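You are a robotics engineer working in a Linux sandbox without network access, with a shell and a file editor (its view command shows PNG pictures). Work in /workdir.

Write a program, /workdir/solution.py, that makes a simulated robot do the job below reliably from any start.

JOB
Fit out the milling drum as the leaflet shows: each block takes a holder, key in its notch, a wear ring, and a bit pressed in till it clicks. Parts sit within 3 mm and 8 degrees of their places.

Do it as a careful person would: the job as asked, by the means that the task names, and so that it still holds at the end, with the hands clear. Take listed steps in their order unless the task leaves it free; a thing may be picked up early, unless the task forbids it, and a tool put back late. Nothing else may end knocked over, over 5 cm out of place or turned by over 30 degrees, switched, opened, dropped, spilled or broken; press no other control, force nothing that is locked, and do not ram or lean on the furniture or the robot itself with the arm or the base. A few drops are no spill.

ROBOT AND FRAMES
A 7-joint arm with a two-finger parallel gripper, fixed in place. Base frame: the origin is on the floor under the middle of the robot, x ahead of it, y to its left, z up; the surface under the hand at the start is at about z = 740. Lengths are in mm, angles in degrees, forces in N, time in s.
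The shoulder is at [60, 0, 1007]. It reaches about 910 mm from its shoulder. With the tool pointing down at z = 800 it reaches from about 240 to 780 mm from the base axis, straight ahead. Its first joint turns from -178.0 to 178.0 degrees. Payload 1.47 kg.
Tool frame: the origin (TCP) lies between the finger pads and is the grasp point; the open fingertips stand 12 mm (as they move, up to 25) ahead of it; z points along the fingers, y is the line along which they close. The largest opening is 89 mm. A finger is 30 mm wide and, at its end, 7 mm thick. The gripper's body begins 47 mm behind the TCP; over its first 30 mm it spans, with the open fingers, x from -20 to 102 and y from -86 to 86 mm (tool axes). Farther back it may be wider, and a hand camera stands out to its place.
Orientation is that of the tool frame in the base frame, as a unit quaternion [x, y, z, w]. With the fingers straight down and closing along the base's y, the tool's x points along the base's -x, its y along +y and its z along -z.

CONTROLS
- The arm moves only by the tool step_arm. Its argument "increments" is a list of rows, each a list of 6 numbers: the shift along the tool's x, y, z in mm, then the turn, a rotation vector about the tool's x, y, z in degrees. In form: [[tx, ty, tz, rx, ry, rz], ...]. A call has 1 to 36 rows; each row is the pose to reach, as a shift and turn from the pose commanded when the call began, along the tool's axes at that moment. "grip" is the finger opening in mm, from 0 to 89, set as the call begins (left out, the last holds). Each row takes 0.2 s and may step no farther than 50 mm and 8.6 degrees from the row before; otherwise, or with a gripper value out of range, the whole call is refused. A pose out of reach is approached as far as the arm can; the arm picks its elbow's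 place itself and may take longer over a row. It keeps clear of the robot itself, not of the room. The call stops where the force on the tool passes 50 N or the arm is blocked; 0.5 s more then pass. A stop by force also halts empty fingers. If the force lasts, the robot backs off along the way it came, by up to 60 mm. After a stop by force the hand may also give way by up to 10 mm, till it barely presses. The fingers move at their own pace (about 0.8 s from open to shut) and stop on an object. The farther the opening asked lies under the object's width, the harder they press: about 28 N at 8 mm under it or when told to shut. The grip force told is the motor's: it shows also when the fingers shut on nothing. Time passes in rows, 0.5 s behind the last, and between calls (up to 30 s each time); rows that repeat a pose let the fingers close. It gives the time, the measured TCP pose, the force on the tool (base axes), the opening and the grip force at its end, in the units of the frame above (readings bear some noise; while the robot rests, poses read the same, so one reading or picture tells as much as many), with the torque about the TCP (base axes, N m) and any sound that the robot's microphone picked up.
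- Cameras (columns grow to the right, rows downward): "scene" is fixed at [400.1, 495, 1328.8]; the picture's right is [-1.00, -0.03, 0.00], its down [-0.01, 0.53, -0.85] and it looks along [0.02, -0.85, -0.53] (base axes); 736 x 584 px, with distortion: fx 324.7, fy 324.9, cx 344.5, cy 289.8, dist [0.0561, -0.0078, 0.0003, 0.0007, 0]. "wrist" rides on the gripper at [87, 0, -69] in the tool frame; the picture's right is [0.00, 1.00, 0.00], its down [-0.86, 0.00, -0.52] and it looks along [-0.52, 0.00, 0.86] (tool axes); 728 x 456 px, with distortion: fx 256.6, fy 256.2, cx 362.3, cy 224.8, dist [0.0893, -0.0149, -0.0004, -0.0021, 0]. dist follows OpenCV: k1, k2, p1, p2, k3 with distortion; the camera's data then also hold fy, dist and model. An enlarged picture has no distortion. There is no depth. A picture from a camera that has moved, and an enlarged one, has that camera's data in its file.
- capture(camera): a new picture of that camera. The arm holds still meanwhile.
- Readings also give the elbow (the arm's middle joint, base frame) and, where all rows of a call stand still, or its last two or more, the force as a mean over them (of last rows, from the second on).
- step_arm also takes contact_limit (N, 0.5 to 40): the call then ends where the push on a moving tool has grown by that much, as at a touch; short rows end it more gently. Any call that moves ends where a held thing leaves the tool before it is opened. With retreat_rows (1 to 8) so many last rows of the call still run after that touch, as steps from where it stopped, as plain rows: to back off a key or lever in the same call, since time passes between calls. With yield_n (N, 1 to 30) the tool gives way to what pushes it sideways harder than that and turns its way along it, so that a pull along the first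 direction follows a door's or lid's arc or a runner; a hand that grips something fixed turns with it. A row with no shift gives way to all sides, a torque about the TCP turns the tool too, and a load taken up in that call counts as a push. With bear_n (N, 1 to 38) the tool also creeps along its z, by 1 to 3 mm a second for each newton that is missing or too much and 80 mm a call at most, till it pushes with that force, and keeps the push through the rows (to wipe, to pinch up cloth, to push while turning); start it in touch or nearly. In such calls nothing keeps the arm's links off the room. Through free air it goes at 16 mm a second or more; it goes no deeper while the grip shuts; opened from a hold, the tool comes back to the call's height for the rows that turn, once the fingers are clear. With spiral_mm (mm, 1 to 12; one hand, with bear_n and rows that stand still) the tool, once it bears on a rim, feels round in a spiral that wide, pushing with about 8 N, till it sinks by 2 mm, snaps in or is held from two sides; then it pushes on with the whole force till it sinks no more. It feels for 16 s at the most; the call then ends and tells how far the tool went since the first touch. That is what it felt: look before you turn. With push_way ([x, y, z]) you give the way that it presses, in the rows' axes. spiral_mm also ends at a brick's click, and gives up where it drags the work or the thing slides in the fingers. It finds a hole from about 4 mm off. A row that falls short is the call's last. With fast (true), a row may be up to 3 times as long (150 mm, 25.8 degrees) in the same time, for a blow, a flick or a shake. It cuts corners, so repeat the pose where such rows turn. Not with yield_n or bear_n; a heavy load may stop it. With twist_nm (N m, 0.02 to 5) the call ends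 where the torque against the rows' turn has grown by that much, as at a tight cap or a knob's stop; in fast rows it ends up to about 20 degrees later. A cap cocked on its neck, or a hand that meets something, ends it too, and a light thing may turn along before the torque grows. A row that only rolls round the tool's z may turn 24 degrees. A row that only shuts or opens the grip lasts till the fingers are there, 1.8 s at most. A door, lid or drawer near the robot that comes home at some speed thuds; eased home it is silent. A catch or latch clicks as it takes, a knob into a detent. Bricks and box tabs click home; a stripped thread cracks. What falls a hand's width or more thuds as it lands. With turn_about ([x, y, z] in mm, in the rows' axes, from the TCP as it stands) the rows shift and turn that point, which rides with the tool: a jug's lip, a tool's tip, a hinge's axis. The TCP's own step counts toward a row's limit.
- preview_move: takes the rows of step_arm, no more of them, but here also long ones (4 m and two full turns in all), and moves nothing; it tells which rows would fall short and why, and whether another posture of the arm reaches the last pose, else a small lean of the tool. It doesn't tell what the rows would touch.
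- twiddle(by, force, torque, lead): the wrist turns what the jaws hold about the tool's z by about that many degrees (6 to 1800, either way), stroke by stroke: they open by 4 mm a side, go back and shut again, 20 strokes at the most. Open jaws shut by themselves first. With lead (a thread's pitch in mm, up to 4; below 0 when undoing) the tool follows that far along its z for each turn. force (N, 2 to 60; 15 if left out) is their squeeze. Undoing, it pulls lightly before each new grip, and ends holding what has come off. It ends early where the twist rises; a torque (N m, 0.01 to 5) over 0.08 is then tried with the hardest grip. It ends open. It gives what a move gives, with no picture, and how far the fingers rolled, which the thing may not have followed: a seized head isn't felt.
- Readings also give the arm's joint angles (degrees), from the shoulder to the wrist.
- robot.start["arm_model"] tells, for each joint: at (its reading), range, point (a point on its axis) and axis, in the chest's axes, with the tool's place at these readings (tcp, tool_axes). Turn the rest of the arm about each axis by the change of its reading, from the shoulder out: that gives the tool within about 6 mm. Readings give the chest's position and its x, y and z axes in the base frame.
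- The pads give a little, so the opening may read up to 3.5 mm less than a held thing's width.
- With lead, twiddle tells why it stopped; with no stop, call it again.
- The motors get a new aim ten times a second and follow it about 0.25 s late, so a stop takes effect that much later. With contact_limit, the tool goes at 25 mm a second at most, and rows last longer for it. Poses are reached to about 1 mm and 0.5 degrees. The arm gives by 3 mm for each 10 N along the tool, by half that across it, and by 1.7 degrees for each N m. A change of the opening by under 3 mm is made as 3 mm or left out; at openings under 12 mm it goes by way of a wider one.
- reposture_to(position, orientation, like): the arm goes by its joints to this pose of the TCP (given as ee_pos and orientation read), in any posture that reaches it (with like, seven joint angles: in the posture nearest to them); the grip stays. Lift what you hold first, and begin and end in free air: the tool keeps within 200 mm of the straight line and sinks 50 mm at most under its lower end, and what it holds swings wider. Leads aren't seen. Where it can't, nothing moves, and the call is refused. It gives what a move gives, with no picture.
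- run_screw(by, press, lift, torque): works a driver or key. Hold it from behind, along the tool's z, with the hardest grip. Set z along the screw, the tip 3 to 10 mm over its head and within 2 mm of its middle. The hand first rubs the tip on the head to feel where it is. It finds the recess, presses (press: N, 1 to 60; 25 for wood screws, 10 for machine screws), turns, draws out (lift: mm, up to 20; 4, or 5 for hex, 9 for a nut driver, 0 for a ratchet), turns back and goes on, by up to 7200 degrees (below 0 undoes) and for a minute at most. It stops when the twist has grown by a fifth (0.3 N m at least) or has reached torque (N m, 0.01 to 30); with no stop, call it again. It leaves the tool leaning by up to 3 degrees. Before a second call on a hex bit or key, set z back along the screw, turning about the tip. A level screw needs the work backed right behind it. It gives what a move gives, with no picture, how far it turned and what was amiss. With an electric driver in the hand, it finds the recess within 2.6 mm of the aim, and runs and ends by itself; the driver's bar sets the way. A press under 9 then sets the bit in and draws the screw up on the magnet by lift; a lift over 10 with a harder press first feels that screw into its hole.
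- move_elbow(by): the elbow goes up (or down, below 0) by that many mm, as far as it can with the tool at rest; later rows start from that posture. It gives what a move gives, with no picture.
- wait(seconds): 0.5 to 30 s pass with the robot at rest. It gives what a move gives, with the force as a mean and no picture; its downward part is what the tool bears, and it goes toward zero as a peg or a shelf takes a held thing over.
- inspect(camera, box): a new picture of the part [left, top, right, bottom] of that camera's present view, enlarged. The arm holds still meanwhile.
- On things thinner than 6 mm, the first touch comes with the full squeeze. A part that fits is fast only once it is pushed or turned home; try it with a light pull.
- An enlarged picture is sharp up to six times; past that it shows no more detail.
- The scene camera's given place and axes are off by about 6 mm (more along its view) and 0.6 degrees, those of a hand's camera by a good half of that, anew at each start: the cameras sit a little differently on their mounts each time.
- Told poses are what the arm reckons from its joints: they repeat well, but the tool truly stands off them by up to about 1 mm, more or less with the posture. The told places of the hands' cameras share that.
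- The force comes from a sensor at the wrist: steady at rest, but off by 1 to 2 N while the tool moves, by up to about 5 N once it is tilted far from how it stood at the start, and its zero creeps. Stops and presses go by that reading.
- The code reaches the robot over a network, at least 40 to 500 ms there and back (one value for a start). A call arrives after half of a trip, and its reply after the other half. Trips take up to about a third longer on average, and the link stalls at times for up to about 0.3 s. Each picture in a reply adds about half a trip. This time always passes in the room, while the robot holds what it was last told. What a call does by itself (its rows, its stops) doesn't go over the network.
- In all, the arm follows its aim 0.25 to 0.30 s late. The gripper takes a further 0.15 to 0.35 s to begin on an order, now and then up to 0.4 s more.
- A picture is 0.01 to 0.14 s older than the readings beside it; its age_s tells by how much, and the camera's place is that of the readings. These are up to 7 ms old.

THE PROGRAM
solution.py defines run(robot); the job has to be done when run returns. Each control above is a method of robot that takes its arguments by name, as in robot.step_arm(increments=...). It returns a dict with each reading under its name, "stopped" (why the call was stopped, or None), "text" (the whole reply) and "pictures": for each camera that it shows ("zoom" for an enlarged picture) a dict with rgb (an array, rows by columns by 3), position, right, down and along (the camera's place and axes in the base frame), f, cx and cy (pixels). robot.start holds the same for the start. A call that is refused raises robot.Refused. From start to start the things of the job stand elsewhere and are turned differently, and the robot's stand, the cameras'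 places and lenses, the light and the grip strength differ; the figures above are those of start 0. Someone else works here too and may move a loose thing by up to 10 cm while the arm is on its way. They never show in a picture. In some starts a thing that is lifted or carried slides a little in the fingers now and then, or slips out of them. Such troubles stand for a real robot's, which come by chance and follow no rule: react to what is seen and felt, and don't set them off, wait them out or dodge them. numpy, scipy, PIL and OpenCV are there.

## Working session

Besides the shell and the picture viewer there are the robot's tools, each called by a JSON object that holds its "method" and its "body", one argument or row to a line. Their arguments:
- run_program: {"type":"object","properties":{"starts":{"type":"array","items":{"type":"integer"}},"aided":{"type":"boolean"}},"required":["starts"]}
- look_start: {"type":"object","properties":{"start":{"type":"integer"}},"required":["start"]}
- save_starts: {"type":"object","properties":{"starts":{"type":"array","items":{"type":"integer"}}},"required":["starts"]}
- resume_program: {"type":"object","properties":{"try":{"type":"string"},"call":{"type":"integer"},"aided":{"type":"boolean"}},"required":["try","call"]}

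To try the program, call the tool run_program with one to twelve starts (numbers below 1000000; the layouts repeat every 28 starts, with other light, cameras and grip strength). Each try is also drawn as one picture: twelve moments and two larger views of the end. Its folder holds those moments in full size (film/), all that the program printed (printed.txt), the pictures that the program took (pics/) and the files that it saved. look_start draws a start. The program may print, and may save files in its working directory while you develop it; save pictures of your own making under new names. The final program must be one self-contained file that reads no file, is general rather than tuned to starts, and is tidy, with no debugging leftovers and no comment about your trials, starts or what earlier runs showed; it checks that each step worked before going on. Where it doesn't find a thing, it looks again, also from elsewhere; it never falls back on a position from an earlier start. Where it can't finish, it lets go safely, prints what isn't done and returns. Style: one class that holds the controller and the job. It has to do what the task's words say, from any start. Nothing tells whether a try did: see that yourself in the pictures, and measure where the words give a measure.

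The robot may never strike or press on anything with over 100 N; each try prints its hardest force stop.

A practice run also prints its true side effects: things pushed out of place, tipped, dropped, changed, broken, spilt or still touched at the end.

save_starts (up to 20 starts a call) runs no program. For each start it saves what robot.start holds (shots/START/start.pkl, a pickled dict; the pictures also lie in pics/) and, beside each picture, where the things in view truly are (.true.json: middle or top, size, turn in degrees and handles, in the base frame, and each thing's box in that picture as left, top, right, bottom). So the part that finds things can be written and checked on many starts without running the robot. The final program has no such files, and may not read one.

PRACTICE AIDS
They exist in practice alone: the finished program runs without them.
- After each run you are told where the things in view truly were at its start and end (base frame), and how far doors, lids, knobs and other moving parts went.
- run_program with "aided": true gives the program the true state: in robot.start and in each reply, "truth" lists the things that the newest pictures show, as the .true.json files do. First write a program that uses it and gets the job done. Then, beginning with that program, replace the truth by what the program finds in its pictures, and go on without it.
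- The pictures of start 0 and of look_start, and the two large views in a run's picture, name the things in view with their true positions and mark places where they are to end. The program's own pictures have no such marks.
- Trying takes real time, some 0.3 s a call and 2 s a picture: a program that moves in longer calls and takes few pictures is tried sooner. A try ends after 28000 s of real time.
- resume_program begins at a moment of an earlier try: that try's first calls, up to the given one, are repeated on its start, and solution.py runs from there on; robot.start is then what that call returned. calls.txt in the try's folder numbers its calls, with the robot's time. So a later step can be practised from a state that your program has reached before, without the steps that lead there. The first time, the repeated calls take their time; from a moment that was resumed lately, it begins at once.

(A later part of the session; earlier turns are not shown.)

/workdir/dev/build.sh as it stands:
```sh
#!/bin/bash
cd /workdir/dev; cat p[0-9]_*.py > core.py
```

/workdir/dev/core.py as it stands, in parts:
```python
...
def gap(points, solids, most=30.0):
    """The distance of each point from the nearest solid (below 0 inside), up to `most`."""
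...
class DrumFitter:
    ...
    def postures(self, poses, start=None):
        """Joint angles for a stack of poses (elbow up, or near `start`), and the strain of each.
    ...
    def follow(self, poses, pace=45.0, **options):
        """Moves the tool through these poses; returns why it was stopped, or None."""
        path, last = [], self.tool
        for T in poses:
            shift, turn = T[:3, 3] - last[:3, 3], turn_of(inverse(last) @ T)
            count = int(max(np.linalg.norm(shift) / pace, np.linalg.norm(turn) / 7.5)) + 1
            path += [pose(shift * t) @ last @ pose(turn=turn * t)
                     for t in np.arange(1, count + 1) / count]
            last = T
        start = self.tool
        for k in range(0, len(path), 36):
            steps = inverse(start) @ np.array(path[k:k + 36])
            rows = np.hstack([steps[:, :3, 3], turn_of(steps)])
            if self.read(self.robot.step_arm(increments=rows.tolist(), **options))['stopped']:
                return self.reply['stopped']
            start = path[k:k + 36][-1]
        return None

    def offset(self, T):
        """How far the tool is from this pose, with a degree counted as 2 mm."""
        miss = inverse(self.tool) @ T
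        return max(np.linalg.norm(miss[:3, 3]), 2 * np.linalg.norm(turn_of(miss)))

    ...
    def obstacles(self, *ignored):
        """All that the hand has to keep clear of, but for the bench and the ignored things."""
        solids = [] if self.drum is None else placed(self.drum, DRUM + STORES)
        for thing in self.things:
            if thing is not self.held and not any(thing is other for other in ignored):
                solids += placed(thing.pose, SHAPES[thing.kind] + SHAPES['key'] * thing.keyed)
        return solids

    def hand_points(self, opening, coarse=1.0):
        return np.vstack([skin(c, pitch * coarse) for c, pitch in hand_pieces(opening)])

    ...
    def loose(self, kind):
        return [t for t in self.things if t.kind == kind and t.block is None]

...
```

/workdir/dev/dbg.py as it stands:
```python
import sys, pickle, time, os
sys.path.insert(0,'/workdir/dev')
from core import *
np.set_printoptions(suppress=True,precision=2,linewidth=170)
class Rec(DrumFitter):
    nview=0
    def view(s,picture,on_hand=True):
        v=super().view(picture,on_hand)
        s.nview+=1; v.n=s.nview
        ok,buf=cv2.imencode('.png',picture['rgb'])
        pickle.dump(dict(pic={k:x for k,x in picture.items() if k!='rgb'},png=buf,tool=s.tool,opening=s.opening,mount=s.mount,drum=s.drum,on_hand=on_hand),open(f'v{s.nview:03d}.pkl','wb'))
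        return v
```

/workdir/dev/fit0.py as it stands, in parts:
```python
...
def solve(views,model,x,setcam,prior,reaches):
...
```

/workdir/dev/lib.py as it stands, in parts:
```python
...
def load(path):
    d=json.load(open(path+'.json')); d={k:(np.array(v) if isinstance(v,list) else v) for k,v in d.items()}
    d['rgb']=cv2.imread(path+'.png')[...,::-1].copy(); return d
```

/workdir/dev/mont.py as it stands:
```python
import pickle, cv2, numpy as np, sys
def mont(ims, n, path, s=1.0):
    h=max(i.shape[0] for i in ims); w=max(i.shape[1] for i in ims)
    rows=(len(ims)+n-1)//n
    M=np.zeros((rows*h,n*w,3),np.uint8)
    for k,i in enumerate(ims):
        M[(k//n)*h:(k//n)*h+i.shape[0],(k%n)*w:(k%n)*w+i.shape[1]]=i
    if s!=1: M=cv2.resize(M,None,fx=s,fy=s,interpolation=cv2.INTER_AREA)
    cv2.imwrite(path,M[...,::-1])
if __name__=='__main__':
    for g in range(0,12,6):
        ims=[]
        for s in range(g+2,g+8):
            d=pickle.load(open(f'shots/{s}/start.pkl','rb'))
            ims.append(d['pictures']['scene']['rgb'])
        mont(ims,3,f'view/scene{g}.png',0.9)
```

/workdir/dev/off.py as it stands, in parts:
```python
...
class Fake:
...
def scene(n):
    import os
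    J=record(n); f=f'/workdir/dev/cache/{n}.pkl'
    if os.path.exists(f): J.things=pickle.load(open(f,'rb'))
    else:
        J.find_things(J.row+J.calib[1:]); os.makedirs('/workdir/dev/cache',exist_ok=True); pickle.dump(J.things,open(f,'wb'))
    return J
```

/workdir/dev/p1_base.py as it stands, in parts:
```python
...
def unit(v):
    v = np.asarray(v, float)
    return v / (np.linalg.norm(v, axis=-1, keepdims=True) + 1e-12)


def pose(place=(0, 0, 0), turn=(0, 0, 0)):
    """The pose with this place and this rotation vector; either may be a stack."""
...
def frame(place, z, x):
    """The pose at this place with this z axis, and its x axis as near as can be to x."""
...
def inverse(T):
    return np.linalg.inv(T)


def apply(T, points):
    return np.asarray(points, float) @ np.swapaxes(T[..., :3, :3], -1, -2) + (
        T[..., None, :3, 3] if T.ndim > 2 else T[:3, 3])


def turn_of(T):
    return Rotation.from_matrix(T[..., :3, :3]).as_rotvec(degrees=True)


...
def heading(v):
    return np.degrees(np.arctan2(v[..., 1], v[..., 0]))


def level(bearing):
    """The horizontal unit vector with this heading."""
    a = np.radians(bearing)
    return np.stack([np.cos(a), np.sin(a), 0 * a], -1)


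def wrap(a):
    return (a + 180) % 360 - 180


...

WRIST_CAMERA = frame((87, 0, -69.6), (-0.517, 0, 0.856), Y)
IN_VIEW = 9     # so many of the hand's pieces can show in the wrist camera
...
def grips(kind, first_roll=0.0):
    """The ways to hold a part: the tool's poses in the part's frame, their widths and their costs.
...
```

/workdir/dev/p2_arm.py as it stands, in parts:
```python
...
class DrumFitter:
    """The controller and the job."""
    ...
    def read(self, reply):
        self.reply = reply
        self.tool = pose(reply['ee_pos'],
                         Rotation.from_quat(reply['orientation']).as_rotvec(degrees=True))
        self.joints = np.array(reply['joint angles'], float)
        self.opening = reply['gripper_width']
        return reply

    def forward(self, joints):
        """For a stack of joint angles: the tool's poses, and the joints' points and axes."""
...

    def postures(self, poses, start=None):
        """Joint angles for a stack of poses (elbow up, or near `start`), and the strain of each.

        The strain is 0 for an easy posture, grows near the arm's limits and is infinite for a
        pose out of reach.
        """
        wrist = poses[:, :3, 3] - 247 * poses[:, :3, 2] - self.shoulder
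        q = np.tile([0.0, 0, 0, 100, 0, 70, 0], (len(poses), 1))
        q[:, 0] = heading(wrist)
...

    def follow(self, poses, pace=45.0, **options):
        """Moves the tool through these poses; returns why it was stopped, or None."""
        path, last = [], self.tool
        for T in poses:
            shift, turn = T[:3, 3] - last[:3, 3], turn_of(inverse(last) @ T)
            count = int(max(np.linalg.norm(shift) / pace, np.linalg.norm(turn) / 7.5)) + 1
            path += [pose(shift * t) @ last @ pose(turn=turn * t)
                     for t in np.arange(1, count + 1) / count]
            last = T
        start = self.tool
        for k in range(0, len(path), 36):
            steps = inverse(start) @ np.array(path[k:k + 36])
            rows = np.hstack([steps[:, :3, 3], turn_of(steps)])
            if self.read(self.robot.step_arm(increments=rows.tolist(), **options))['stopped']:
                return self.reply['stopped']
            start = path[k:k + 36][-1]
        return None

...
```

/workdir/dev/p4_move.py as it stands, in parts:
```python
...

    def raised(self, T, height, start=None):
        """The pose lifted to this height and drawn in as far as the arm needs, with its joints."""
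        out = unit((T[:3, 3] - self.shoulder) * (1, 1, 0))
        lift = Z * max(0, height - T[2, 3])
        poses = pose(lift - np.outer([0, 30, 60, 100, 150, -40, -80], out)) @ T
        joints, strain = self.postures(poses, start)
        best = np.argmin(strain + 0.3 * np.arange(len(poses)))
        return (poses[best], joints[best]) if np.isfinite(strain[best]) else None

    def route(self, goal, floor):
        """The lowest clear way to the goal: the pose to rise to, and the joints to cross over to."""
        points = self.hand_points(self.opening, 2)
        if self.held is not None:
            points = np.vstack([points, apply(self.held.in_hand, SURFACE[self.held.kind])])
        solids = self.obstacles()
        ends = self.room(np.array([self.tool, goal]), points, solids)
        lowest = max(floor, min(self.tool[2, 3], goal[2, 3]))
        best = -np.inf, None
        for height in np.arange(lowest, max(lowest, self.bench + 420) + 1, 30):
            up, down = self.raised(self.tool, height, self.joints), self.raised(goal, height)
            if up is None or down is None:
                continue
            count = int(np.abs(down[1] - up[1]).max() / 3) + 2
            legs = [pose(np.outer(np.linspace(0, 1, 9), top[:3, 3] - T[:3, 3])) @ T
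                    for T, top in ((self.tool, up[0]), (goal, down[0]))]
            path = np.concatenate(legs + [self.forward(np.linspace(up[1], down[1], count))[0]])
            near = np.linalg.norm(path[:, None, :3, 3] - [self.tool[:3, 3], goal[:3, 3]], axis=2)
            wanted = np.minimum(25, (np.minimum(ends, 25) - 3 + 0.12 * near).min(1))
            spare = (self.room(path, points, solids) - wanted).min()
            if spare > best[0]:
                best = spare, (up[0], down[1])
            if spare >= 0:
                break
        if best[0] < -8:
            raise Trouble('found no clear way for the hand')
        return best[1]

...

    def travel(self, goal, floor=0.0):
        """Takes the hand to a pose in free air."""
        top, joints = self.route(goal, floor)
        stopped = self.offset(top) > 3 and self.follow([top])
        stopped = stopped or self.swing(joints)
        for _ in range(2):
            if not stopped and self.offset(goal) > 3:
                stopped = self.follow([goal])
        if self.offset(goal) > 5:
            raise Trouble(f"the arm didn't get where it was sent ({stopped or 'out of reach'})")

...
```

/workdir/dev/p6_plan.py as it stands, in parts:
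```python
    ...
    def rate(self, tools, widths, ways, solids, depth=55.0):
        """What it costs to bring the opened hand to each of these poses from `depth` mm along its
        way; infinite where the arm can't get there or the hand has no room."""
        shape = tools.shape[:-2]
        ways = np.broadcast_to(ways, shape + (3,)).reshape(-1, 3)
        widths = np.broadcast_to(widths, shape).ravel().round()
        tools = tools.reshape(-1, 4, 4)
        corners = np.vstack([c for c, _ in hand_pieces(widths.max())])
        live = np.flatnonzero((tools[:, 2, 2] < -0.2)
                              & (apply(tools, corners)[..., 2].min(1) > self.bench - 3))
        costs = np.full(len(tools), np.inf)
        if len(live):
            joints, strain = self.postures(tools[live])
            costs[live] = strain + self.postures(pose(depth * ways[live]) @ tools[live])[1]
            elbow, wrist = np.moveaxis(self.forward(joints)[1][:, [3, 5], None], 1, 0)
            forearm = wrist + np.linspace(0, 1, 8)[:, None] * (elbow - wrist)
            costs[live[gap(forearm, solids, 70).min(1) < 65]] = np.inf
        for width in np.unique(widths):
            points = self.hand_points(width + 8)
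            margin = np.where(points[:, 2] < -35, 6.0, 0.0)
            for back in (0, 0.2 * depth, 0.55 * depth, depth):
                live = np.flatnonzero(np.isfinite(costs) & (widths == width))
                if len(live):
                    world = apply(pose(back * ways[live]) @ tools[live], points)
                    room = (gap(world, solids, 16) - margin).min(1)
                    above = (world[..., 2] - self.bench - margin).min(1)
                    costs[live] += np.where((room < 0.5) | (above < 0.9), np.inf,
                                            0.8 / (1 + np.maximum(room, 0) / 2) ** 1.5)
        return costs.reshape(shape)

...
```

View /workdir/view/a.png

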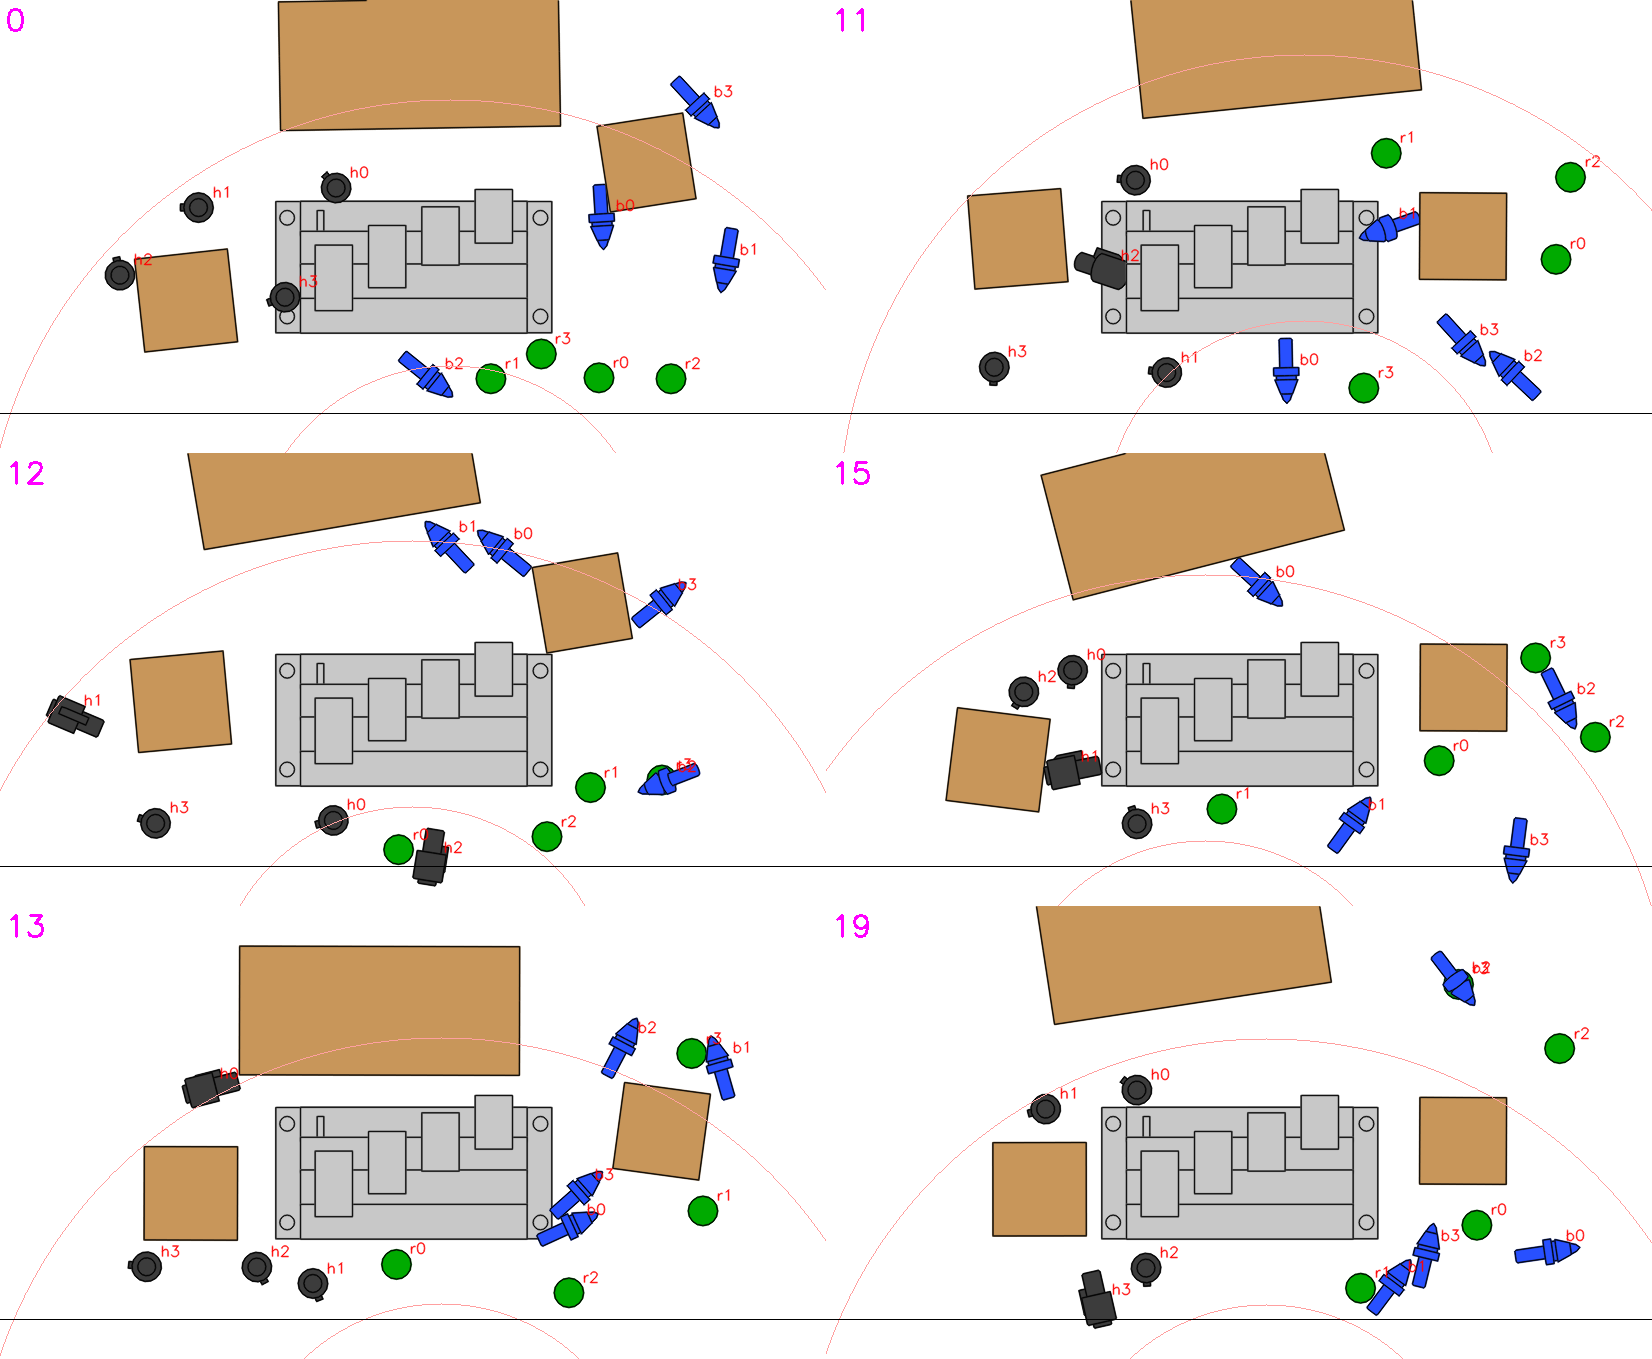

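```bash
cd /workdir/dev; cat > t10.py <<'E'
from off import *
n,kind,k=int(sys.argv[1]),sys.argv[2],int(sys.argv[3])
J=scene(n); J.things=pickle.load(open(f'cache/k{n}.pkl','rb'))
t=J.loose(kind)[k]; print(t.pose[:3,3],t.pose[:3,2],apply(inverse(J.drum),t.pose[:3,3]))
P,W,C0=grips(kind,heading(t.pose[2,:3])); T=t.pose@P
S=J.obstacles(t,*(J.loose('ring') if kind=='bit' else []))
for s in range(1,len(T),4):
  for r in (0,12):
    M=T[s,r]
    if M[2,2]>-0.4: continue
    q,st=J.postures(M[None]); pts=J.hand_points(W[s,r]+8); w=apply(M,pts); g=gap(w,S); d=-P[s,0][2,:3]
    print(round(np.degrees(np.arctan2(d[0],d[2]))),r,q[0].round(),st.round(1),'room',g.min().round(1),pts[g.argmin()].round(),apply(inverse(J.drum),w[g.argmin()]).round(),'bench',(w[:,2].min()-J.bench).round(1))
E
python3 t10.py 0 bit 2;python3 t10.py 11 bit 0; python3 t10.py 0 bit 3
```

```text
[ 335.54 -170.29  759.77] [-0.99 -0.11  0.  ] [-133.16   17.43   18.74]
-150 0 [-19.  34.  -0. 118. -21.  86. 169.] [0.8] room -25.8 [ -42.  -33. -197.] [ -9. 118.  88.] bench 2.0
-135 0 [-22.  21.  -0. 130. -21.  71. 166.] [0.8] room -6.9 [ -55.    0. -121.] [-79.  85.  77.] bench 2.9
-120 0 [-26.   9.   0. 143. -19.  56. 162.] [1.1] room -6.7 [-18. -52. -60.] [-90. -12.  76.] bench 5.0
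-105 0 [-32.  -2.   0. 155. -15.  40. 154.] [1.6] room -6.4 [ -7. -74. -46.] [-93. -50.  77.] bench 8.0
-90 0 [-38. -10.   0. 166.  -0.  24. 136.] [inf] room 3.7 [ -7. -74. -46.] [-103.  -62.   81.] bench 11.8
-75 0 [-36. -13.  -1. 172.  44.  14.  95.] [inf] room 14.0 [ -7. -74. -46.] [-113.  -75.   81.] bench 8.1
-60 0 [-43. -12.  -1. 171.  87.  22.  47.] [inf] room 23.9 [ -7. -74. -46.] [-123.  -87.   77.] bench 5.1
-45 0 [-60.  -7.  -1. 171.  96.  41.  23.] [inf] room 30.0 [-16.  23. -16.] [-190.  -16.   53.] bench 0.8
-30 0 [-78.   6.  -1. 169.  92.  60.   6.] [inf] room 30.0 [-16.  23. -16.] [-195.  -23.   49.] bench -33.3
30 12 [ -78.    6.   -1.  169.   92.   60. -174.] [inf] room 30.0 [-16.  23. -16.] [-170.  -64.   22.] bench 2.0
45 12 [ -60.   -7.   -1.  171.   96.   41. -157.] [inf] room 30.0 [-16.  23. -16.] [-168.  -62.   31.] bench 3.0
60 12 [ -43.  -12.   -1.  171.   87.   22. -133.] [inf] room 23.9 [  7.  74. -46.] [-123.  -87.   77.] bench 5.1
75 12 [-36. -13.  -1. 172.  44.  14. -85.] [inf] room 14.0 [  7.  74. -46.] [-113.  -75.   81.] bench 8.1
90 12 [-38. -10.   0. 166.  -0.  24. -44.] [inf] room 3.7 [  7.  74. -46.] [-103.  -62.   81.] bench 11.8
105 12 [-32.  -2.   0. 155. -15.  40. -26.] [1.] room -6.4 [  7.  74. -46.] [-93. -50.  77.] bench 8.0
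120 12 [-26.   9.   0. 143. -19.  56. -18.] [0.4] room -6.7 [ 18.  52. -60.] [-90. -12.  76.] bench 5.0
135 12 [-22.  21.  -0. 130. -21.  71. -14.] [0.] room -6.4 [ -7.  57. -58.] [-91. -20.  76.] bench -0.4
150 12 [-19.  34.  -0. 118. -21.  86. -11.] [0.] room -25.8 [  42.   33. -197.] [ -9. 118.  88.] bench -34.4
[333.54  30.75 759.99] [-1.   -0.03  0.01] [-107.13  -68.57   19.18]
-150 0 [   5.   31.    0.  123.    3.   87. -179.] [inf] room -20.3 [ -42.   33. -197.] [ 49. -32.  87.] bench 2.8
-135 0 [   5.   18.   -0.  136.    2.   72. -178.] [inf] room -6.5 [ -9. -52. -74.] [ -85. -120.   76.] bench 3.7
-120 0 [   6.    4.   -0.  150.    2.   58. -178.] [inf] room -5.4 [-55. -18. -80.] [-60. -86.  75.] bench 5.8
-105 0 [   6.  -10.   -0.  163.    2.   43. -177.] [inf] room 10.9 [-27. -52. -60.] [-110. -121.   87.] bench 8.8
-90 0 [   7.  -24.   -0.  175.    0.   27. -174.] [inf] room 28.5 [-28. -52. -74.] [-127. -121.  110.] bench 12.5
-75 0 [   5.  108.    0.  175.    6. -157. -171.] [inf] room 30.0 [-16.  23. -16.] [-151.  -46.   55.] bench 9.1
-60 0 [   9.  -74.   17.  175.   18.   15. -170.] [inf] room 30.0 [-16.  23. -16.] [-160.  -47.   56.] bench 6.0
-45 0 [  16.   62.    4.  175.   15. -112. -165.] [inf] room 30.0 [-16.  23. -16.] [-169.  -47.   54.] bench 2.7
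-30 0 [ -20.   97.   18.  172.  -16. -141.  139.] [inf] room 30.0 [-16.  23. -16.] [-178.  -47.   50.] bench -31.4
30 12 [ -20.   97.   18.  172.  -16. -141.  -41.] [inf] room 30.0 [-16.  23. -16.] [-193.  -93.   23.] bench 2.9
45 12 [  16.   62.    4.  175.   15. -112.   15.] [inf] room 30.0 [-16.  23. -16.] [-191.  -93.   33.] bench 3.9
60 12 [  9. -75.  17. 175.  17.  15.  10.] [inf] room 30.0 [-16.  23. -16.] [-186.  -93.   41.] bench 6.0
75 12 [   4.  111.    0.  175.    5. -159.    8.] [inf] room 30.0 [-16.  23. -16.] [-180.  -93.   48.] bench 9.1
90 12 [  7. -24.  -0. 175.   0.  27.   6.] [inf] room 15.2 [ 97.  15. -65.] [-58. -83. 100.] bench 12.5
105 12 [  6. -10.  -0. 163.   2.  43.   3.] [inf] room -5.7 [ 76. -15. -65.] [-62. -53.  78.] bench 8.8
120 12 [  6.   4.  -0. 150.   2.  58.   2.] [0.7] room -7.0 [ 88.   6. -96.] [-24. -73.  71.] bench 5.8
135 12 [  5.  18.  -0. 136.   2.  72.   2.] [0.] room -7.0 [  56.   -6. -115.] [-24. -61.  71.] bench -0.7
150 12 [  5.  31.   0. 123.   3.  87.   1.] [0.] room -20.3 [  42.  -33. -197.] [ 49. -32.  87.] bench -34.6
[ 340.68 -752.16  758.13] [-1.    0.04  0.02] [ 280.48 -391.83   17.09]
-150 0 [-56. 152.  -2.  26. -98. 133.  48.] [inf] room -115.7 [ -42.  -55. -280.] [ 487. -276.  124.] bench 1.1
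-135 0 [ -58.  122.   -1.  101. -120.  146.   13.] [inf] room -72.4 [ -42.  -55. -238.] [ 437. -322.  164.] bench 2.0
-120 0 [ -51.  134.   -3.   76. -100.  159.   14.] [inf] room -31.4 [ -42.  -55. -218.] [ 396. -360.  197.] bench 4.0
-105 0 [-63. 135.  -3.  26. -49. 170.  64.] [inf] room -8.2 [-3. 37. 16.] [ 221. -397.   18.] bench 6.9
-90 0 [-73.  95.  -0.  26.  -1. 104. 109.] [inf] room -8.3 [-3. 37.  5.] [ 221. -396.   30.] bench 10.7
-75 0 [-77.  84.   1.  26.  12.  84. 104.] [inf] room -8.0 [-3. 37. 16.] [ 221. -397.   20.] bench 7.5
-60 0 [-82.  80.   1.  26.  28.  76.  94.] [inf] room -7.9 [-8. 37. 10.] [ 222. -396.   28.] bench 4.4
-45 0 [-85.  80.   1.  27.  44.  73.  83.] [inf] room -7.6 [-8. 37. 10.] [ 220. -397.   28.] bench 2.0
-30 0 [-89.  93.   1.  26.  59.  79.  79.] [inf] room -8.5 [-8. 37. 16.] [ 221. -396.   26.] bench -32.2
30 12 [ -89.   93.    1.   26.   59.   79. -101.] [inf] room -8.5 [  8. -37.  16.] [ 221. -396.   26.] bench 1.1
45 12 [-85.  79.   1.  29.  44.  73. -97.] [inf] room -7.6 [  8. -37.  10.] [ 220. -397.   28.] bench 2.2
60 12 [-82.  80.   1.  26.  28.  76. -86.] [inf] room -7.9 [  8. -37.  10.] [ 222. -396.   28.] bench 4.4
75 12 [-77.  84.   1.  26.  12.  84. -76.] [inf] room -8.0 [  3. -37.  16.] [ 221. -397.   20.] bench 7.5
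90 12 [-73.  95.  -0.  26.  -1. 104. -71.] [inf] room -8.3 [  3. -37.   5.] [ 221. -396.   30.] bench 10.7
105 12 [ -63.  135.   -3.   26.  -49.  170. -116.] [inf] room -8.2 [  3. -37.  16.] [ 221. -397.   18.] bench 6.9
120 12 [ -51.  134.   -3.   76. -100.  159. -166.] [inf] room -31.4 [  42.   55. -218.] [ 396. -360.  197.] bench 4.0
135 12 [ -58.  122.   -1.  101. -120.  146. -167.] [inf] room -72.4 [  42.   55. -238.] [ 437. -322.  164.] bench -3.4
150 12 [ -56.  152.   -2.   26.  -98.  133. -132.] [inf] room -115.7 [  42.   55. -280.] [ 487. -276.  124.] bench -37.2
```

```bash
cd /workdir/dev; python3 - <<'E'
s=open('p2_arm.py').read()
a=s.index('    def postures('); b=s.index('    def follow(')
s=s[:a]+'''    def solve(self, poses, q, swivel):
        """Joint angles near q for a stack of poses, with the elbow swung so many mm to the left,
        and the strain of each: 0 if easy, more near the arm's limits, infinite if out of reach."""
        left = unit(np.cross(Z, poses[:, :3, 3] - 247 * poses[:, :3, 2] - self.shoulder))
        for _ in range(20):
            T, points, axes = self.forward(q)
            aside = swivel - ((points[:, 3] - self.shoulder) * left).sum(1)
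            miss = np.c_[poses[:, :3, 3] - T[:, :3, 3], 4 * turn_of(poses @ inverse(T)), 0.1 * aside]
            swing = np.radians(np.cross(axes, points[:, 3:4] - points)) @ left[..., None]
            swing[:, 3:] = 0
            J = np.concatenate([np.radians(np.cross(axes, T[:, None, :3, 3] - points)), 4 * axes,
                                0.1 * swing], 2)
            step = (J @ np.linalg.solve(J.transpose(0, 2, 1) @ J + 0.03 * np.eye(7),
                                        miss[..., None]))[..., 0]
            q = q + step * np.minimum(1, 25 / (np.abs(step).max(1, keepdims=True) + 1e-9))
            q[:, 3] = np.clip(q[:, 3], 26, 179)
        q = wrap(q)
        strain = (np.maximum(0, 55 - q[:, 3]) / 25 + np.maximum(0, q[:, 3] - 145) / 20
                  + np.maximum(0, 25 - q[:, 5]) / 25 + np.maximum(0, q[:, 5] - 130) / 30
                  + np.maximum(0, np.abs(q[:, 4]) - 90) / 50
                  + np.maximum(0, np.abs(q[:, 6]) - 120) / 60 + np.abs(swivel) / 200)
        low, high = self.arm['range'].T
        fine = ((np.linalg.norm(miss[:, :6], axis=1) < 1)
                & (q > low + 6).all(1) & (q < high - 6).all(1))
        return q, np.where(fine, strain, np.inf)

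    def postures(self, poses, like=None):
        """The easiest joint angles for a stack of poses (or those near `like`), and their strain."""
        if like is not None:
            q = np.broadcast_to(like, (len(poses), 7))
            T, points, _ = self.forward(q)
            left = unit(np.cross(Z, T[:, :3, 3] - 247 * T[:, :3, 2] - self.shoulder))
            return self.solve(poses, q, ((points[:, 3] - self.shoulder) * left).sum(1))
        wrist = poses[:, :3, 3] - 247 * poses[:, :3, 2] - self.shoulder
        joints, strain = np.zeros((len(poses), 7)), np.full(len(poses), np.inf)
        todo = np.arange(len(poses))
        for side in (0, 1, -1):
            q = np.tile([65.0, 45, -75, 0, 55, 0, 0] * np.array([side, abs(side)] + [side] * 5)
                        + [0, 0, 0, 110 + 30 * abs(side), 0, 65, 0], (len(todo), 1))
            q[:, 0] += heading(wrist[todo])
            twist = inverse(self.forward(q)[0]) @ poses[todo]
            q[:, 6] = np.degrees(np.arctan2(twist[:, 1, 0] - twist[:, 0, 1],
                                            twist[:, 0, 0] + twist[:, 1, 1]))
            q, cost = self.solve(poses[todo], q, 190.0 * side)
            better = (cost < strain[todo]) | (side == 0)
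            joints[todo[better]], strain[todo[better]] = q[better], cost[better]
            todo = np.flatnonzero((strain > 1.2) & (np.linalg.norm(wrist, axis=1) < 380))
            if not len(todo):
                break
        return joints, strain

'''+s[b:]
open('p2_arm.py','w').write(s)

s=open('p4_move.py').read()
s=s.replace("def raised(self, T, height, start=None):","def raised(self, T, height, like):").replace("self.postures(poses, start)","self.postures(poses, like)")
s=s.replace("def route(self, goal, floor):","def route(self, goal, like, floor):").replace("self.raised(goal, height)","self.raised(goal, height, like)")
s=s.replace('''    def travel(self, goal, floor=0.0):
        """Takes the hand to a pose in free air."""
        top, joints = self.route(goal, floor)
''','''    def travel(self, goal, floor=0.0, then=None):
        """Takes the hand to a pose in free air, in the posture that suits the pose after it."""
        like = self.postures((goal if then is None else then)[None])[0][0]
        top, joints = self.route(goal, like, floor)
''')
open('p4_move.py','w').write(s)
s=open('p6_plan.py').read()
s=s.replace("self.postures(pose(depth * ways[live]) @ tools[live])[1]","self.postures(pose(depth * ways[live]) @ tools[live], joints)[1]")
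open('p6_plan.py','w').write(s)
E
./build.sh; python3 - <<'E'
from off import *
J=DrumFitter(Fake(11))
P=np.array([frame((r,0,760),(np.sin(np.radians(t)),0,-np.cos(np.radians(t))),level(y)) for r in (230,260,290,330,400,600) for t in (-30,-15,0,20) for y in (0,)])
t=time.time(); q,s=J.postures(P); print(time.time()-t)
for T,a,b in zip(P,q,s): print(T[0,3],T[0,2].round(2),a.round(),b.round(1),J.forward(a[None])[1][0,3].round())
E
```

```text
0.02733135223388672
230.0 -0.5 [  0.  -4.  -0. 163.  -0.  51.  -0.] 0.9 [  91.    0. 1303.]
230.0 -0.26 [-123.   44.  105.  172.  -55.   58.   38.] 2.3 [  -3. -190. 1227.]
230.0 0.0 [ -0. -48.  -0. 179.  -0.  37.   0.] inf [-124.   -0. 1241.]
230.0 0.34 [ -0. -88.   0. 179.   0.  36.  -0.] inf [-231.    1. 1072.]
260.0 -0.5 [ -0.   1.  -0. 157.  -0.  52.  -0.] 0.6 [ 116.    0. 1299.]
260.0 -0.26 [  0. -13.  -0. 170.  -0.  38.  -0.] 1.2 [  47.    0. 1304.]
260.0 0.0 [  0. -26.  -0. 179.  -0.  23.  -0.] inf [ -22.   -0. 1293.]
260.0 0.34 [ -0. -46.   0. 179.   1.   4.  -1.] inf [-116.    1. 1247.]
290.0 -0.5 [ -0.   5.   0. 151.  -0.  54.  -0.] 0.3 [ 139.    0. 1294.]
290.0 -0.26 [  0.  -7.  -0. 164.  -0.  38.  -0.] 1.0 [  77.    0. 1304.]
290.0 0.0 [-122.   43.  101.  171.  -70.   45.   45.] 2.3 [   1. -190. 1228.]
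290.0 0.34 [ -0. 162.  -1. 179.  -1. 144.   0.] inf [ 99.  -1. 712.]
330.0 -0.5 [ -0.  11.   0. 143.  -0.  56.  -0.] 0.0 [ 167.    0. 1285.]
330.0 -0.26 [  0.  -0.  -0. 156.   0.  39.  -0.] 0.6 [ 111.    0. 1300.]
330.0 0.0 [  0.  -9.  -0. 169.  -0.  19.  -0.] 1.4 [  68.    0. 1305.]
330.0 0.34 [-123.   41.   92.  173. -109.   31.   69.] 2.7 [  -1. -190. 1228.]
400.0 -0.5 [ -0.  21.   0. 128.  -0.  62.  -0.] 0.0 [ 212.    0. 1263.]
400.0 -0.26 [ -0.  10.   0. 142.  -0.  43.  -0.] 0.0 [ 164.    0. 1286.]
400.0 0.0 [ -0.   3.   0. 156.   0.  21.  -0.] 0.7 [ 126.    0. 1297.]
400.0 0.34 [-100.   37.   81.  159. -103.   28.   72.] 1.9 [  79. -190. 1235.]
600.0 -0.5 [-0. 54.  0. 69. -0. 87. -0.] 0.0 [ 329.    0. 1135.]
600.0 -0.26 [-0. 40.  0. 93. -0. 62. -0.] 0.0 [ 289.    0. 1197.]
600.0 0.0 [ -0.  31.   0. 112.  -0.  37.  -0.] 0.0 [ 255.    0. 1232.]
600.0 0.34 [ -0.  26.   0. 130.   0.   4.  -0.] 0.8 [ 235.    0. 1248.]
```

```bash
cd /workdir/dev; python3 - <<'E'
from off import *
J=DrumFitter(Fake(11))
for r,z in ((240,800),(240,760),(260,760),(285,760)):
  T=frame((r,0,z),-Z,X)
  for sw in (150,190,230,260,285):
    for seed in ([65,45,-75,140,55,65,-40],[110,60,-90,160,80,60,-50]):
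        q,s=J.solve(T[None],np.array([seed],float),float(sw))
        if np.isfinite(s[0]): print(r,z,sw,q[0].round(),s.round(1),J.forward(q)[1][0,3].round()); break
E
```

```text
285 760 150 [ 129.   35. -109.  173.   63.   37.  -40.] [2.2] [   3.  150. 1258.]
285 760 190 [ 124.   44. -102.  172.   70.   46.  -45.] [2.3] [  -6.  190. 1226.]
285 760 230 [121.  55. -97. 171.  77.  57. -49.] [2.5] [ -17.  230. 1179.]
285 760 260 [119.  67. -94. 171.  82.  68. -51.] [2.6] [ -26.  260. 1124.]
285 760 285 [118.  85. -91. 170.  88.  85. -52.] [2.7] [ -33.  282. 1033.]
```

```bash
cd /workdir/dev; python3 - <<'E'
s=open('p2_arm.py').read()
a=s.index('        for side in (0, 1, -1):'); b=s.index('            q[:, 0] += heading')
s=s[:a]+'''        for swivel, seed in POSTURES:
            q = np.tile(np.array(seed, float), (len(todo), 1))
'''+s[b:]
s=s.replace("self.solve(poses[todo], q, 190.0 * side)","self.solve(poses[todo], q, swivel)").replace("| (side == 0)","| (swivel == 0)")
s=s.replace("+ np.maximum(0, 25 - q[:, 5]) / 25 +","+ np.maximum(0, 25 - np.abs(q[:, 5])) / 25 + (q[:, 5] < 0)\n                  +")
open('p2_arm.py','w').write(s)
s=open('p1_base.py').read()
s=s.replace('''WRIST_CAMERA = ''','''# First guesses for the joints, each with the elbow's swivel; all but the first serve near the base.
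POSTURES = [(0, (0, 0, 0, 110, 0, 65, 0))] + [
    (190 * s, (100 * s, 45, -90 * s, 150, roll * s, bend, 0))
    for roll, bend in ((60, 55), (-110, -45)) for s in (1, -1)]
WRIST_CAMERA = ''')
open('p1_base.py','w').write(s)
E
./build.sh; python3 - <<'E'
from off import *
J=DrumFitter(Fake(11))
P=np.array([frame((r,0,760),(np.sin(np.radians(t)),0,-np.cos(np.radians(t))),level(y)) for r in (230,260,290,330) for t in (-15,0,20,40) for y in (0,)])
t=time.time(); q,s=J.postures(P); print(time.time()-t)
for T,a,b in zip(P,q,s): print(T[0,3],T[0,2].round(2),a.round(),b.round(1),J.forward(a[None])[1][0,[3,5]].round().ravel())
E
```

```text
0.047518253326416016
230.0 -0.26 [-123.   44.  105.  172.  -55.   58.   38.] 2.3 [  -3. -190. 1227.  236.  -47. 1014.]
230.0 0.0 [  80.   45.  -99.  170. -108.  -48.   93.] 3.6 [ 147.  190. 1219.  234.  -76. 1007.]
230.0 0.34 [ -0. -88.   0. 179.   0.  36.  -0.] inf [-231.    1. 1072.  114.    0. 1141.]
230.0 0.64 [  -0.   85.   -0.  179.   -0. -130.   -0.] inf [356.   0. 979.  23.  -0. 867.]
260.0 -0.26 [  0. -13.  -0. 170.  -0.  38.  -0.] 1.2 [  47.    0. 1304.  251.   -0. 1018.]
260.0 0.0 [  75.   46.  -93.  164. -108.  -49.   97.] 3.3 [ 164.  190. 1211.  269.  -75. 1007.]
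260.0 0.34 [ -0. -46.   0. 179.   1.   4.  -1.] inf [-116.    1. 1247.  189.    1. 1072.]
260.0 0.64 [  -0.   66.   -0.  179.   -0. -113.   -0.] inf [ 349.    0. 1076.   70.   -0.  863.]
290.0 -0.26 [  0.  -7.  -0. 164.  -0.  38.  -0.] 1.0 [  77.    0. 1304.  281.   -0. 1018.]
290.0 0.0 [-122.   43.  101.  171.  -70.   45.   45.] 2.3 [   1. -190. 1228.  237.  -54. 1007.]
290.0 0.34 [ -0. 162.  -1. 179.  -1. 144.   0.] inf [  99.   -1.  712.  -84.   -2. 1011.]
290.0 0.64 [ -0.  51.  -0. 179.  -0. -98.  -0.] inf [ 320.    0. 1152.  109.   -0.  871.]
330.0 -0.26 [  0.  -0.  -0. 156.   0.  39.  -0.] 0.6 [ 111.    0. 1300.  321.   -0. 1018.]
330.0 0.0 [  0.  -9.  -0. 169.  -0.  19.  -0.] 1.4 [  68.    0. 1305.  254.   -0. 1007.]
330.0 0.34 [-123.   41.   92.  173. -109.   31.   69.] 2.7 [  -1. -190. 1228.  220.  -71.  983.]
330.0 0.64 [ -0.  36.  -0. 179.  -0. -80.  -0.] inf [ 273.    0. 1215.  142.   -0.  889.]
```

```bash
cd /workdir; cat > solution.py <<'E'
import sys; sys.path.insert(0,'/workdir/dev')
from dbg import *
def run(robot):
    J=Rec(robot); J.bench=700
    for r,t,y in ((270,0,0),(200,-15,0),(230,0,0),(270,20,0),(200,0,0),(175,0,90),(340,20,0),(235,10,180)):
        T=frame((60,r,770),(0,np.sin(np.radians(t)),-np.cos(np.radians(t))),level(90+y)); q,s=J.postures(T[None])
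        if not np.isfinite(s[0]): print(r,t,y,'no ik'); continue
        try:
            t0=J.reply['t']; J.travel(T@pose(-55*Z),then=T); a=J.joints.copy()
            st=J.follow([T],contact_limit=6); b=J.joints.copy(); o=J.offset(T)
            J.follow([T@pose(-55*Z)])
            print(r,t,y,'plan',q[0].round(),'\n   hover',a.round(),'down',b.round(),st,round(o,1),'up',J.joints.round(),round(J.reply['t']-t0))
        except Trouble as e: print(r,t,y,e,J.joints.round(),J.reply['text'][:200])
E
```

```text
(no output)
```

{"method": "run_program", "body": {
  "starts": [11]
}}

```text
start 11: the program ran to its end; ended at 59 s after 29 calls; force stops 0; side effects: none; picture: runs/014_start11/film.png
truly, at the start (base frame, mm): bit holder middle [282.0, 211.0, 781.0], turned 173.0 degrees; wear ring middle [614.0, -118.0, 745.0], turned -125.0 degrees; bit holder middle [285.0, 467.0, 781.0], turned -93.0 degrees; wear ring middle [579.0, -395.0, 745.0], turned -140.0 degrees; bit holder middle [439.0, 306.0, 772.0], turned 51.0 degrees; wear ring middle [456.0, -374.0, 745.0], turned -3.0 degrees; bit holder middle [570.0, 260.0, 781.0], turned 176.0 degrees; wear ring middle [260.0, -87.0, 745.0], turned -68.0 degrees; cutter bit middle [285.0, 30.0, 759.0], turned -179.0 degrees; cutter bit middle [283.0, -312.0, 759.0], turned 47.0 degrees; cutter bit middle [331.0, -236.0, 759.0], turned -137.0 degrees; cutter bit middle [502.0, -123.0, 762.0], turned -42.0 degrees; bit block middle [490.0, -235.0, 760.0], turned -90.0 degrees
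truly, at the end (base frame, mm): bit holder middle [282.0, 211.0, 781.0], turned 173.0 degrees; wear ring middle [614.0, -118.0, 745.0], turned -125.0 degrees; bit holder middle [285.0, 467.0, 781.0], turned -93.0 degrees; wear ring middle [579.0, -395.0, 745.0], turned -140.0 degrees; bit holder middle [439.0, 306.0, 772.0], turned 51.0 degrees; wear ring middle [456.0, -374.0, 745.0], turned -3.0 degrees; bit holder middle [570.0, 260.0, 781.0], turned 176.0 degrees; wear ring middle [260.0, -87.0, 745.0], turned -68.0 degrees; cutter bit middle [285.0, 30.0, 759.0], turned -179.0 degrees; cutter bit middle [283.0, -312.0, 759.0], turned 47.0 degrees; cutter bit middle [331.0, -236.0, 759.0], turned -137.0 degrees; cutter bit middle [502.0, -123.0, 762.0], turned -42.0 degrees
270 0 0 plan [ 90. -12.  -0. 169.  -0.  22.  -0.] 
   hover [ 88. -25.   2. 167.   1.  38.  -1.] down [ 88. -12.   3. 169.   1.  22.  -1.] None 0.3 up [ 88. -26.   3. 168.   2.  38.  -2.] 11
200 -15 0 plan [ 90. -15.  -0. 170.  -0.  41.  -0.] 
   hover [ 90. -25.  -0. 165.  -0.  55.   0.] down [ 90. -16.   0. 170.  -0.  41.  -0.] None 1.0 up [ 89. -25.   1. 165.   0.  55.  -0.] 6
230 0 0 plan [-35.  45. 106. 172. -67.  48.  44.] 
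   hover [-29.  80. 111. 168. -68.  85.  50.] down [-22. 101. 107. 167. -76. 105.  55.] stopped in row 1: the arm was blocked (forearm on something outside); the commanded pose is now the measured one 53.7 up [-22.  99. 108. 167. -75. 103.  55.] 13
270 20 0 the arm didn't get where it was sent (out of reach) [-82.  34. 159. 181. -35.  13.  21.] t: 37.1
ee_pos: [59.6, 280.9, 821.7]
orientation: [0.696, 0.696, 0.124, -0.124]
force: [-0.1, 0.0, 0.0]
torque: [0.0, -0.01, 0.0]
gripper_width: 88.8
grip_force: 0.0
joint angles: [-82.0, 33.9, 158.8,
200 0 0 found no clear way for the hand [-82.  34. 159. 181. -35.  13.  21.] t: 37.1
ee_pos: [59.6, 280.9, 821.7]
orientation: [0.696, 0.696, 0.124, -0.124]
force: [-0.1, 0.0, 0.0]
torque: [0.0, -0.01, 0.0]
gripper_width: 88.8
grip_force: 0.0
joint angles: [-82.0, 33.9, 158.8,
175 0 90 no ik
340 20 0 plan [ -14.   38.   85.  160. -100.   29.   69.] 
   hover [-35.  46. 109. 167. -82.  38.  54.] down [ -14.   38.   86.  160. -100.   29.   69.] None 0.9 up [-36.  44. 110. 167. -80.  35.  52.] 8
235 10 180 plan [ 10.  45.  99. 168.  97. -48.  93.] 
   hover [ -4.  44. 119. 164. 118. -50.  76.] down [  0.  18. 109. 163. 121. -23.  73.] None 0.5 up [-12.  35. 124. 162. 127. -42.  66.] 14
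```

```bash
cd /workdir; cat > solution.py <<'E'
import sys; sys.path.insert(0,'/workdir/dev')
from dbg import *
class R:
    def __init__(s,r): s.r=r; s.start=r.start; s.Refused=r.Refused
    def reposture_to(s,**k):
        try: o=s.r.reposture_to(**k)
        except s.Refused as e: print('  refused',np.round(k['like']),str(e)[:150]); raise
        print('  rep',np.round(k['like']),np.round(o['joint angles']),o['stopped'] or ''); return o
    def step_arm(s,**k):
        o=s.r.step_arm(**k); print('  step',len(k['increments']),np.round(o['joint angles']),np.round(o['elbow']),(o['stopped'] or '')[:60]); return o
def run(robot):
    J=Rec(R(robot)); J.bench=700
    for r,t,y in ((200,-15,0),(230,0,0),(270,20,0),(200,0,0)):
        T=frame((60-r*.5,r*.866,770),(-.5*np.sin(np.radians(t)),.866*np.sin(np.radians(t)),-np.cos(np.radians(t))),level(120+y)); q,s=J.postures(T[None])
        print(r,t,y,'plan',q[0].round())
        try:
            J.travel(T@pose(-55*Z),then=T)
            st=J.follow([T],contact_limit=6)
            J.follow([T@pose(-55*Z)])
        except Trouble as e: print(e)
E
```

```text
(no output)
```

{"method": "run_program", "body": {
  "starts": [11]
}}

```text
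start 11: the program ran to its end; ended at 38 s after 30 calls; force stops 1, the hardest at 50 N; side effects: none; picture: runs/015_start11/film.png
truly, at the start (base frame, mm): bit holder middle [282.0, 211.0, 781.0], turned 173.0 degrees; wear ring middle [614.0, -118.0, 745.0], turned -125.0 degrees; bit holder middle [285.0, 467.0, 781.0], turned -93.0 degrees; wear ring middle [579.0, -395.0, 745.0], turned -140.0 degrees; bit holder middle [439.0, 306.0, 772.0], turned 51.0 degrees; wear ring middle [456.0, -374.0, 745.0], turned -3.0 degrees; bit holder middle [570.0, 260.0, 781.0], turned 176.0 degrees; wear ring middle [260.0, -87.0, 745.0], turned -68.0 degrees; cutter bit middle [285.0, 30.0, 759.0], turned -179.0 degrees; cutter bit middle [283.0, -312.0, 759.0], turned 47.0 degrees; cutter bit middle [331.0, -236.0, 759.0], turned -137.0 degrees; cutter bit middle [502.0, -123.0, 762.0], turned -42.0 degrees; bit block middle [490.0, -235.0, 760.0], turned -90.0 degrees
truly, at the end (base frame, mm): bit holder middle [282.0, 211.0, 781.0], turned 173.0 degrees; wear ring middle [614.0, -118.0, 745.0], turned -125.0 degrees; bit holder middle [285.0, 467.0, 781.0], turned -93.0 degrees; wear ring middle [579.0, -395.0, 745.0], turned -140.0 degrees; bit holder middle [439.0, 306.0, 772.0], turned 51.0 degrees; wear ring middle [456.0, -374.0, 745.0], turned -3.0 degrees; bit holder middle [570.0, 260.0, 781.0], turned 176.0 degrees; cutter bit middle [285.0, 30.0, 759.0], turned -179.0 degrees; cutter bit middle [283.0, -312.0, 759.0], turned 47.0 degrees; cutter bit middle [331.0, -236.0, 759.0], turned -137.0 degrees; cutter bit middle [502.0, -123.0, 762.0], turned -42.0 degrees; bit block middle [490.0, -235.0, 760.0], turned -90.0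 degrees; holder block middle [480.0, 434.0, 758.0], turned -85.0 degrees; leaflet middle [780.0, 56.0, 873.0], turned -83.0 degrees
 -25.  11. 161.   5.  57.   8.] [  64.  -76. 1295.] 
  step 3 [100. -25.  11. 161.   5.  57.   8.] [  63.  -76. 1295.] 
  step 3 [100. -25.  11. 161.   5.  57.   8.] [  63.  -76. 1295.] 
the arm didn't get where it was sent (out of reach)
230 0 0 plan [ -5.  45. 106. 172. -67.  48.  44.]
  step 1 [102. -31.   8. 157.   4.  67.   8.] [  75. -104. 1285.] 
  refused [ 63.  -0.  51. 160. -11.  68.  17.] it found no way there; nothing moved
  step 7 [ 97.  -2.  15. 159. -11.  69.  18.] [  41.   37. 1302.] 
  refused [ 23.  31.  94. 163. -25.  70.  25.] it found no way there; nothing moved
  step 7 [ 97.  -2.  15. 159. -11.  69.  18.] [  41.   37. 1302.] 
  refused [-17.  61. 137. 166. -39.  72.  33.] it found no way there; nothing moved
  step 16 [ 97.  -2.  15. 159. -11.  69.  18.] [  41.   37. 1302.] 
  step 7 [149. -11. -36. 162. -16.  68.  21.] [  88.   19. 1303.] 
  step 6 [149. -11. -36. 161. -16.  68.  21.] [  88.   19. 1303.] 
the arm didn't get where it was sent (out of reach)
270 20 0 plan [  -8.   44.   96.  174. -104.   33.   64.]
  step 4 [146. -35. -28. 150. -16. 103.  25.] [ 183.  -53. 1273.] 
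  refused [104.  -7.  16. 155. -22.  95.  27.] it found no way there; nothing moved
  step 7 [176. -30. -54. 151. -29. 108.  45.] [ 185.   33. 1275.] 
  refused [ 62.  22.  60. 160. -29.  87.  30.] it found no way there; nothing moved
  step 12 [175. -30. -54. 151. -29. 108.  45.] [ 185.   32. 1275.] 
  refused [ 19.  51. 104. 165. -35.  79.  32.] it found no way there; nothing moved
  step 18 [175. -30. -53. 151. -29. 108.  45.] [ 185.   32. 1275.] 
  refused [-23.  79. 148. 170. -42.  71.  34.] it found no way there; nothing moved
  step 27 [175. -30. -53. 151. -29. 108.  45.] [ 185.   32. 1275.] 
  step 10 [175. -30. -53. 151. -29. 108.  45.] [ 185.   32. 1275.] 
  step 10 [175. -30. -53. 151. -29. 108.  45.] [ 185.   32. 1275.] 
the arm didn't get where it was sent (out of reach)
200 0 0 plan [-163.   46.  -97.  163. -111.  -50.   99.]
  step 2 [175. -30. -53. 151. -29. 108.  45.] [ 185.   32. 1275.] 
  rep [129. -20. -62. 152. -43.  84.  55.] [123. -17. -56. 152. -41.  82.  52.] 
  rep [ 82.  -9. -70. 153. -57.  61.  64.] [ 97. -11. -61. 153. -49.  69.  59.] the force on the tool passed its limit at 50 N (the readings are from after the stop); the commanded pose is now the measured one
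the arm didn't get where it was sent (the force on the tool passed its limit at 50 N (the readings are from after the stop); the commanded pose is now the measured one)
```

View /workdir/runs/015_start11/film.png

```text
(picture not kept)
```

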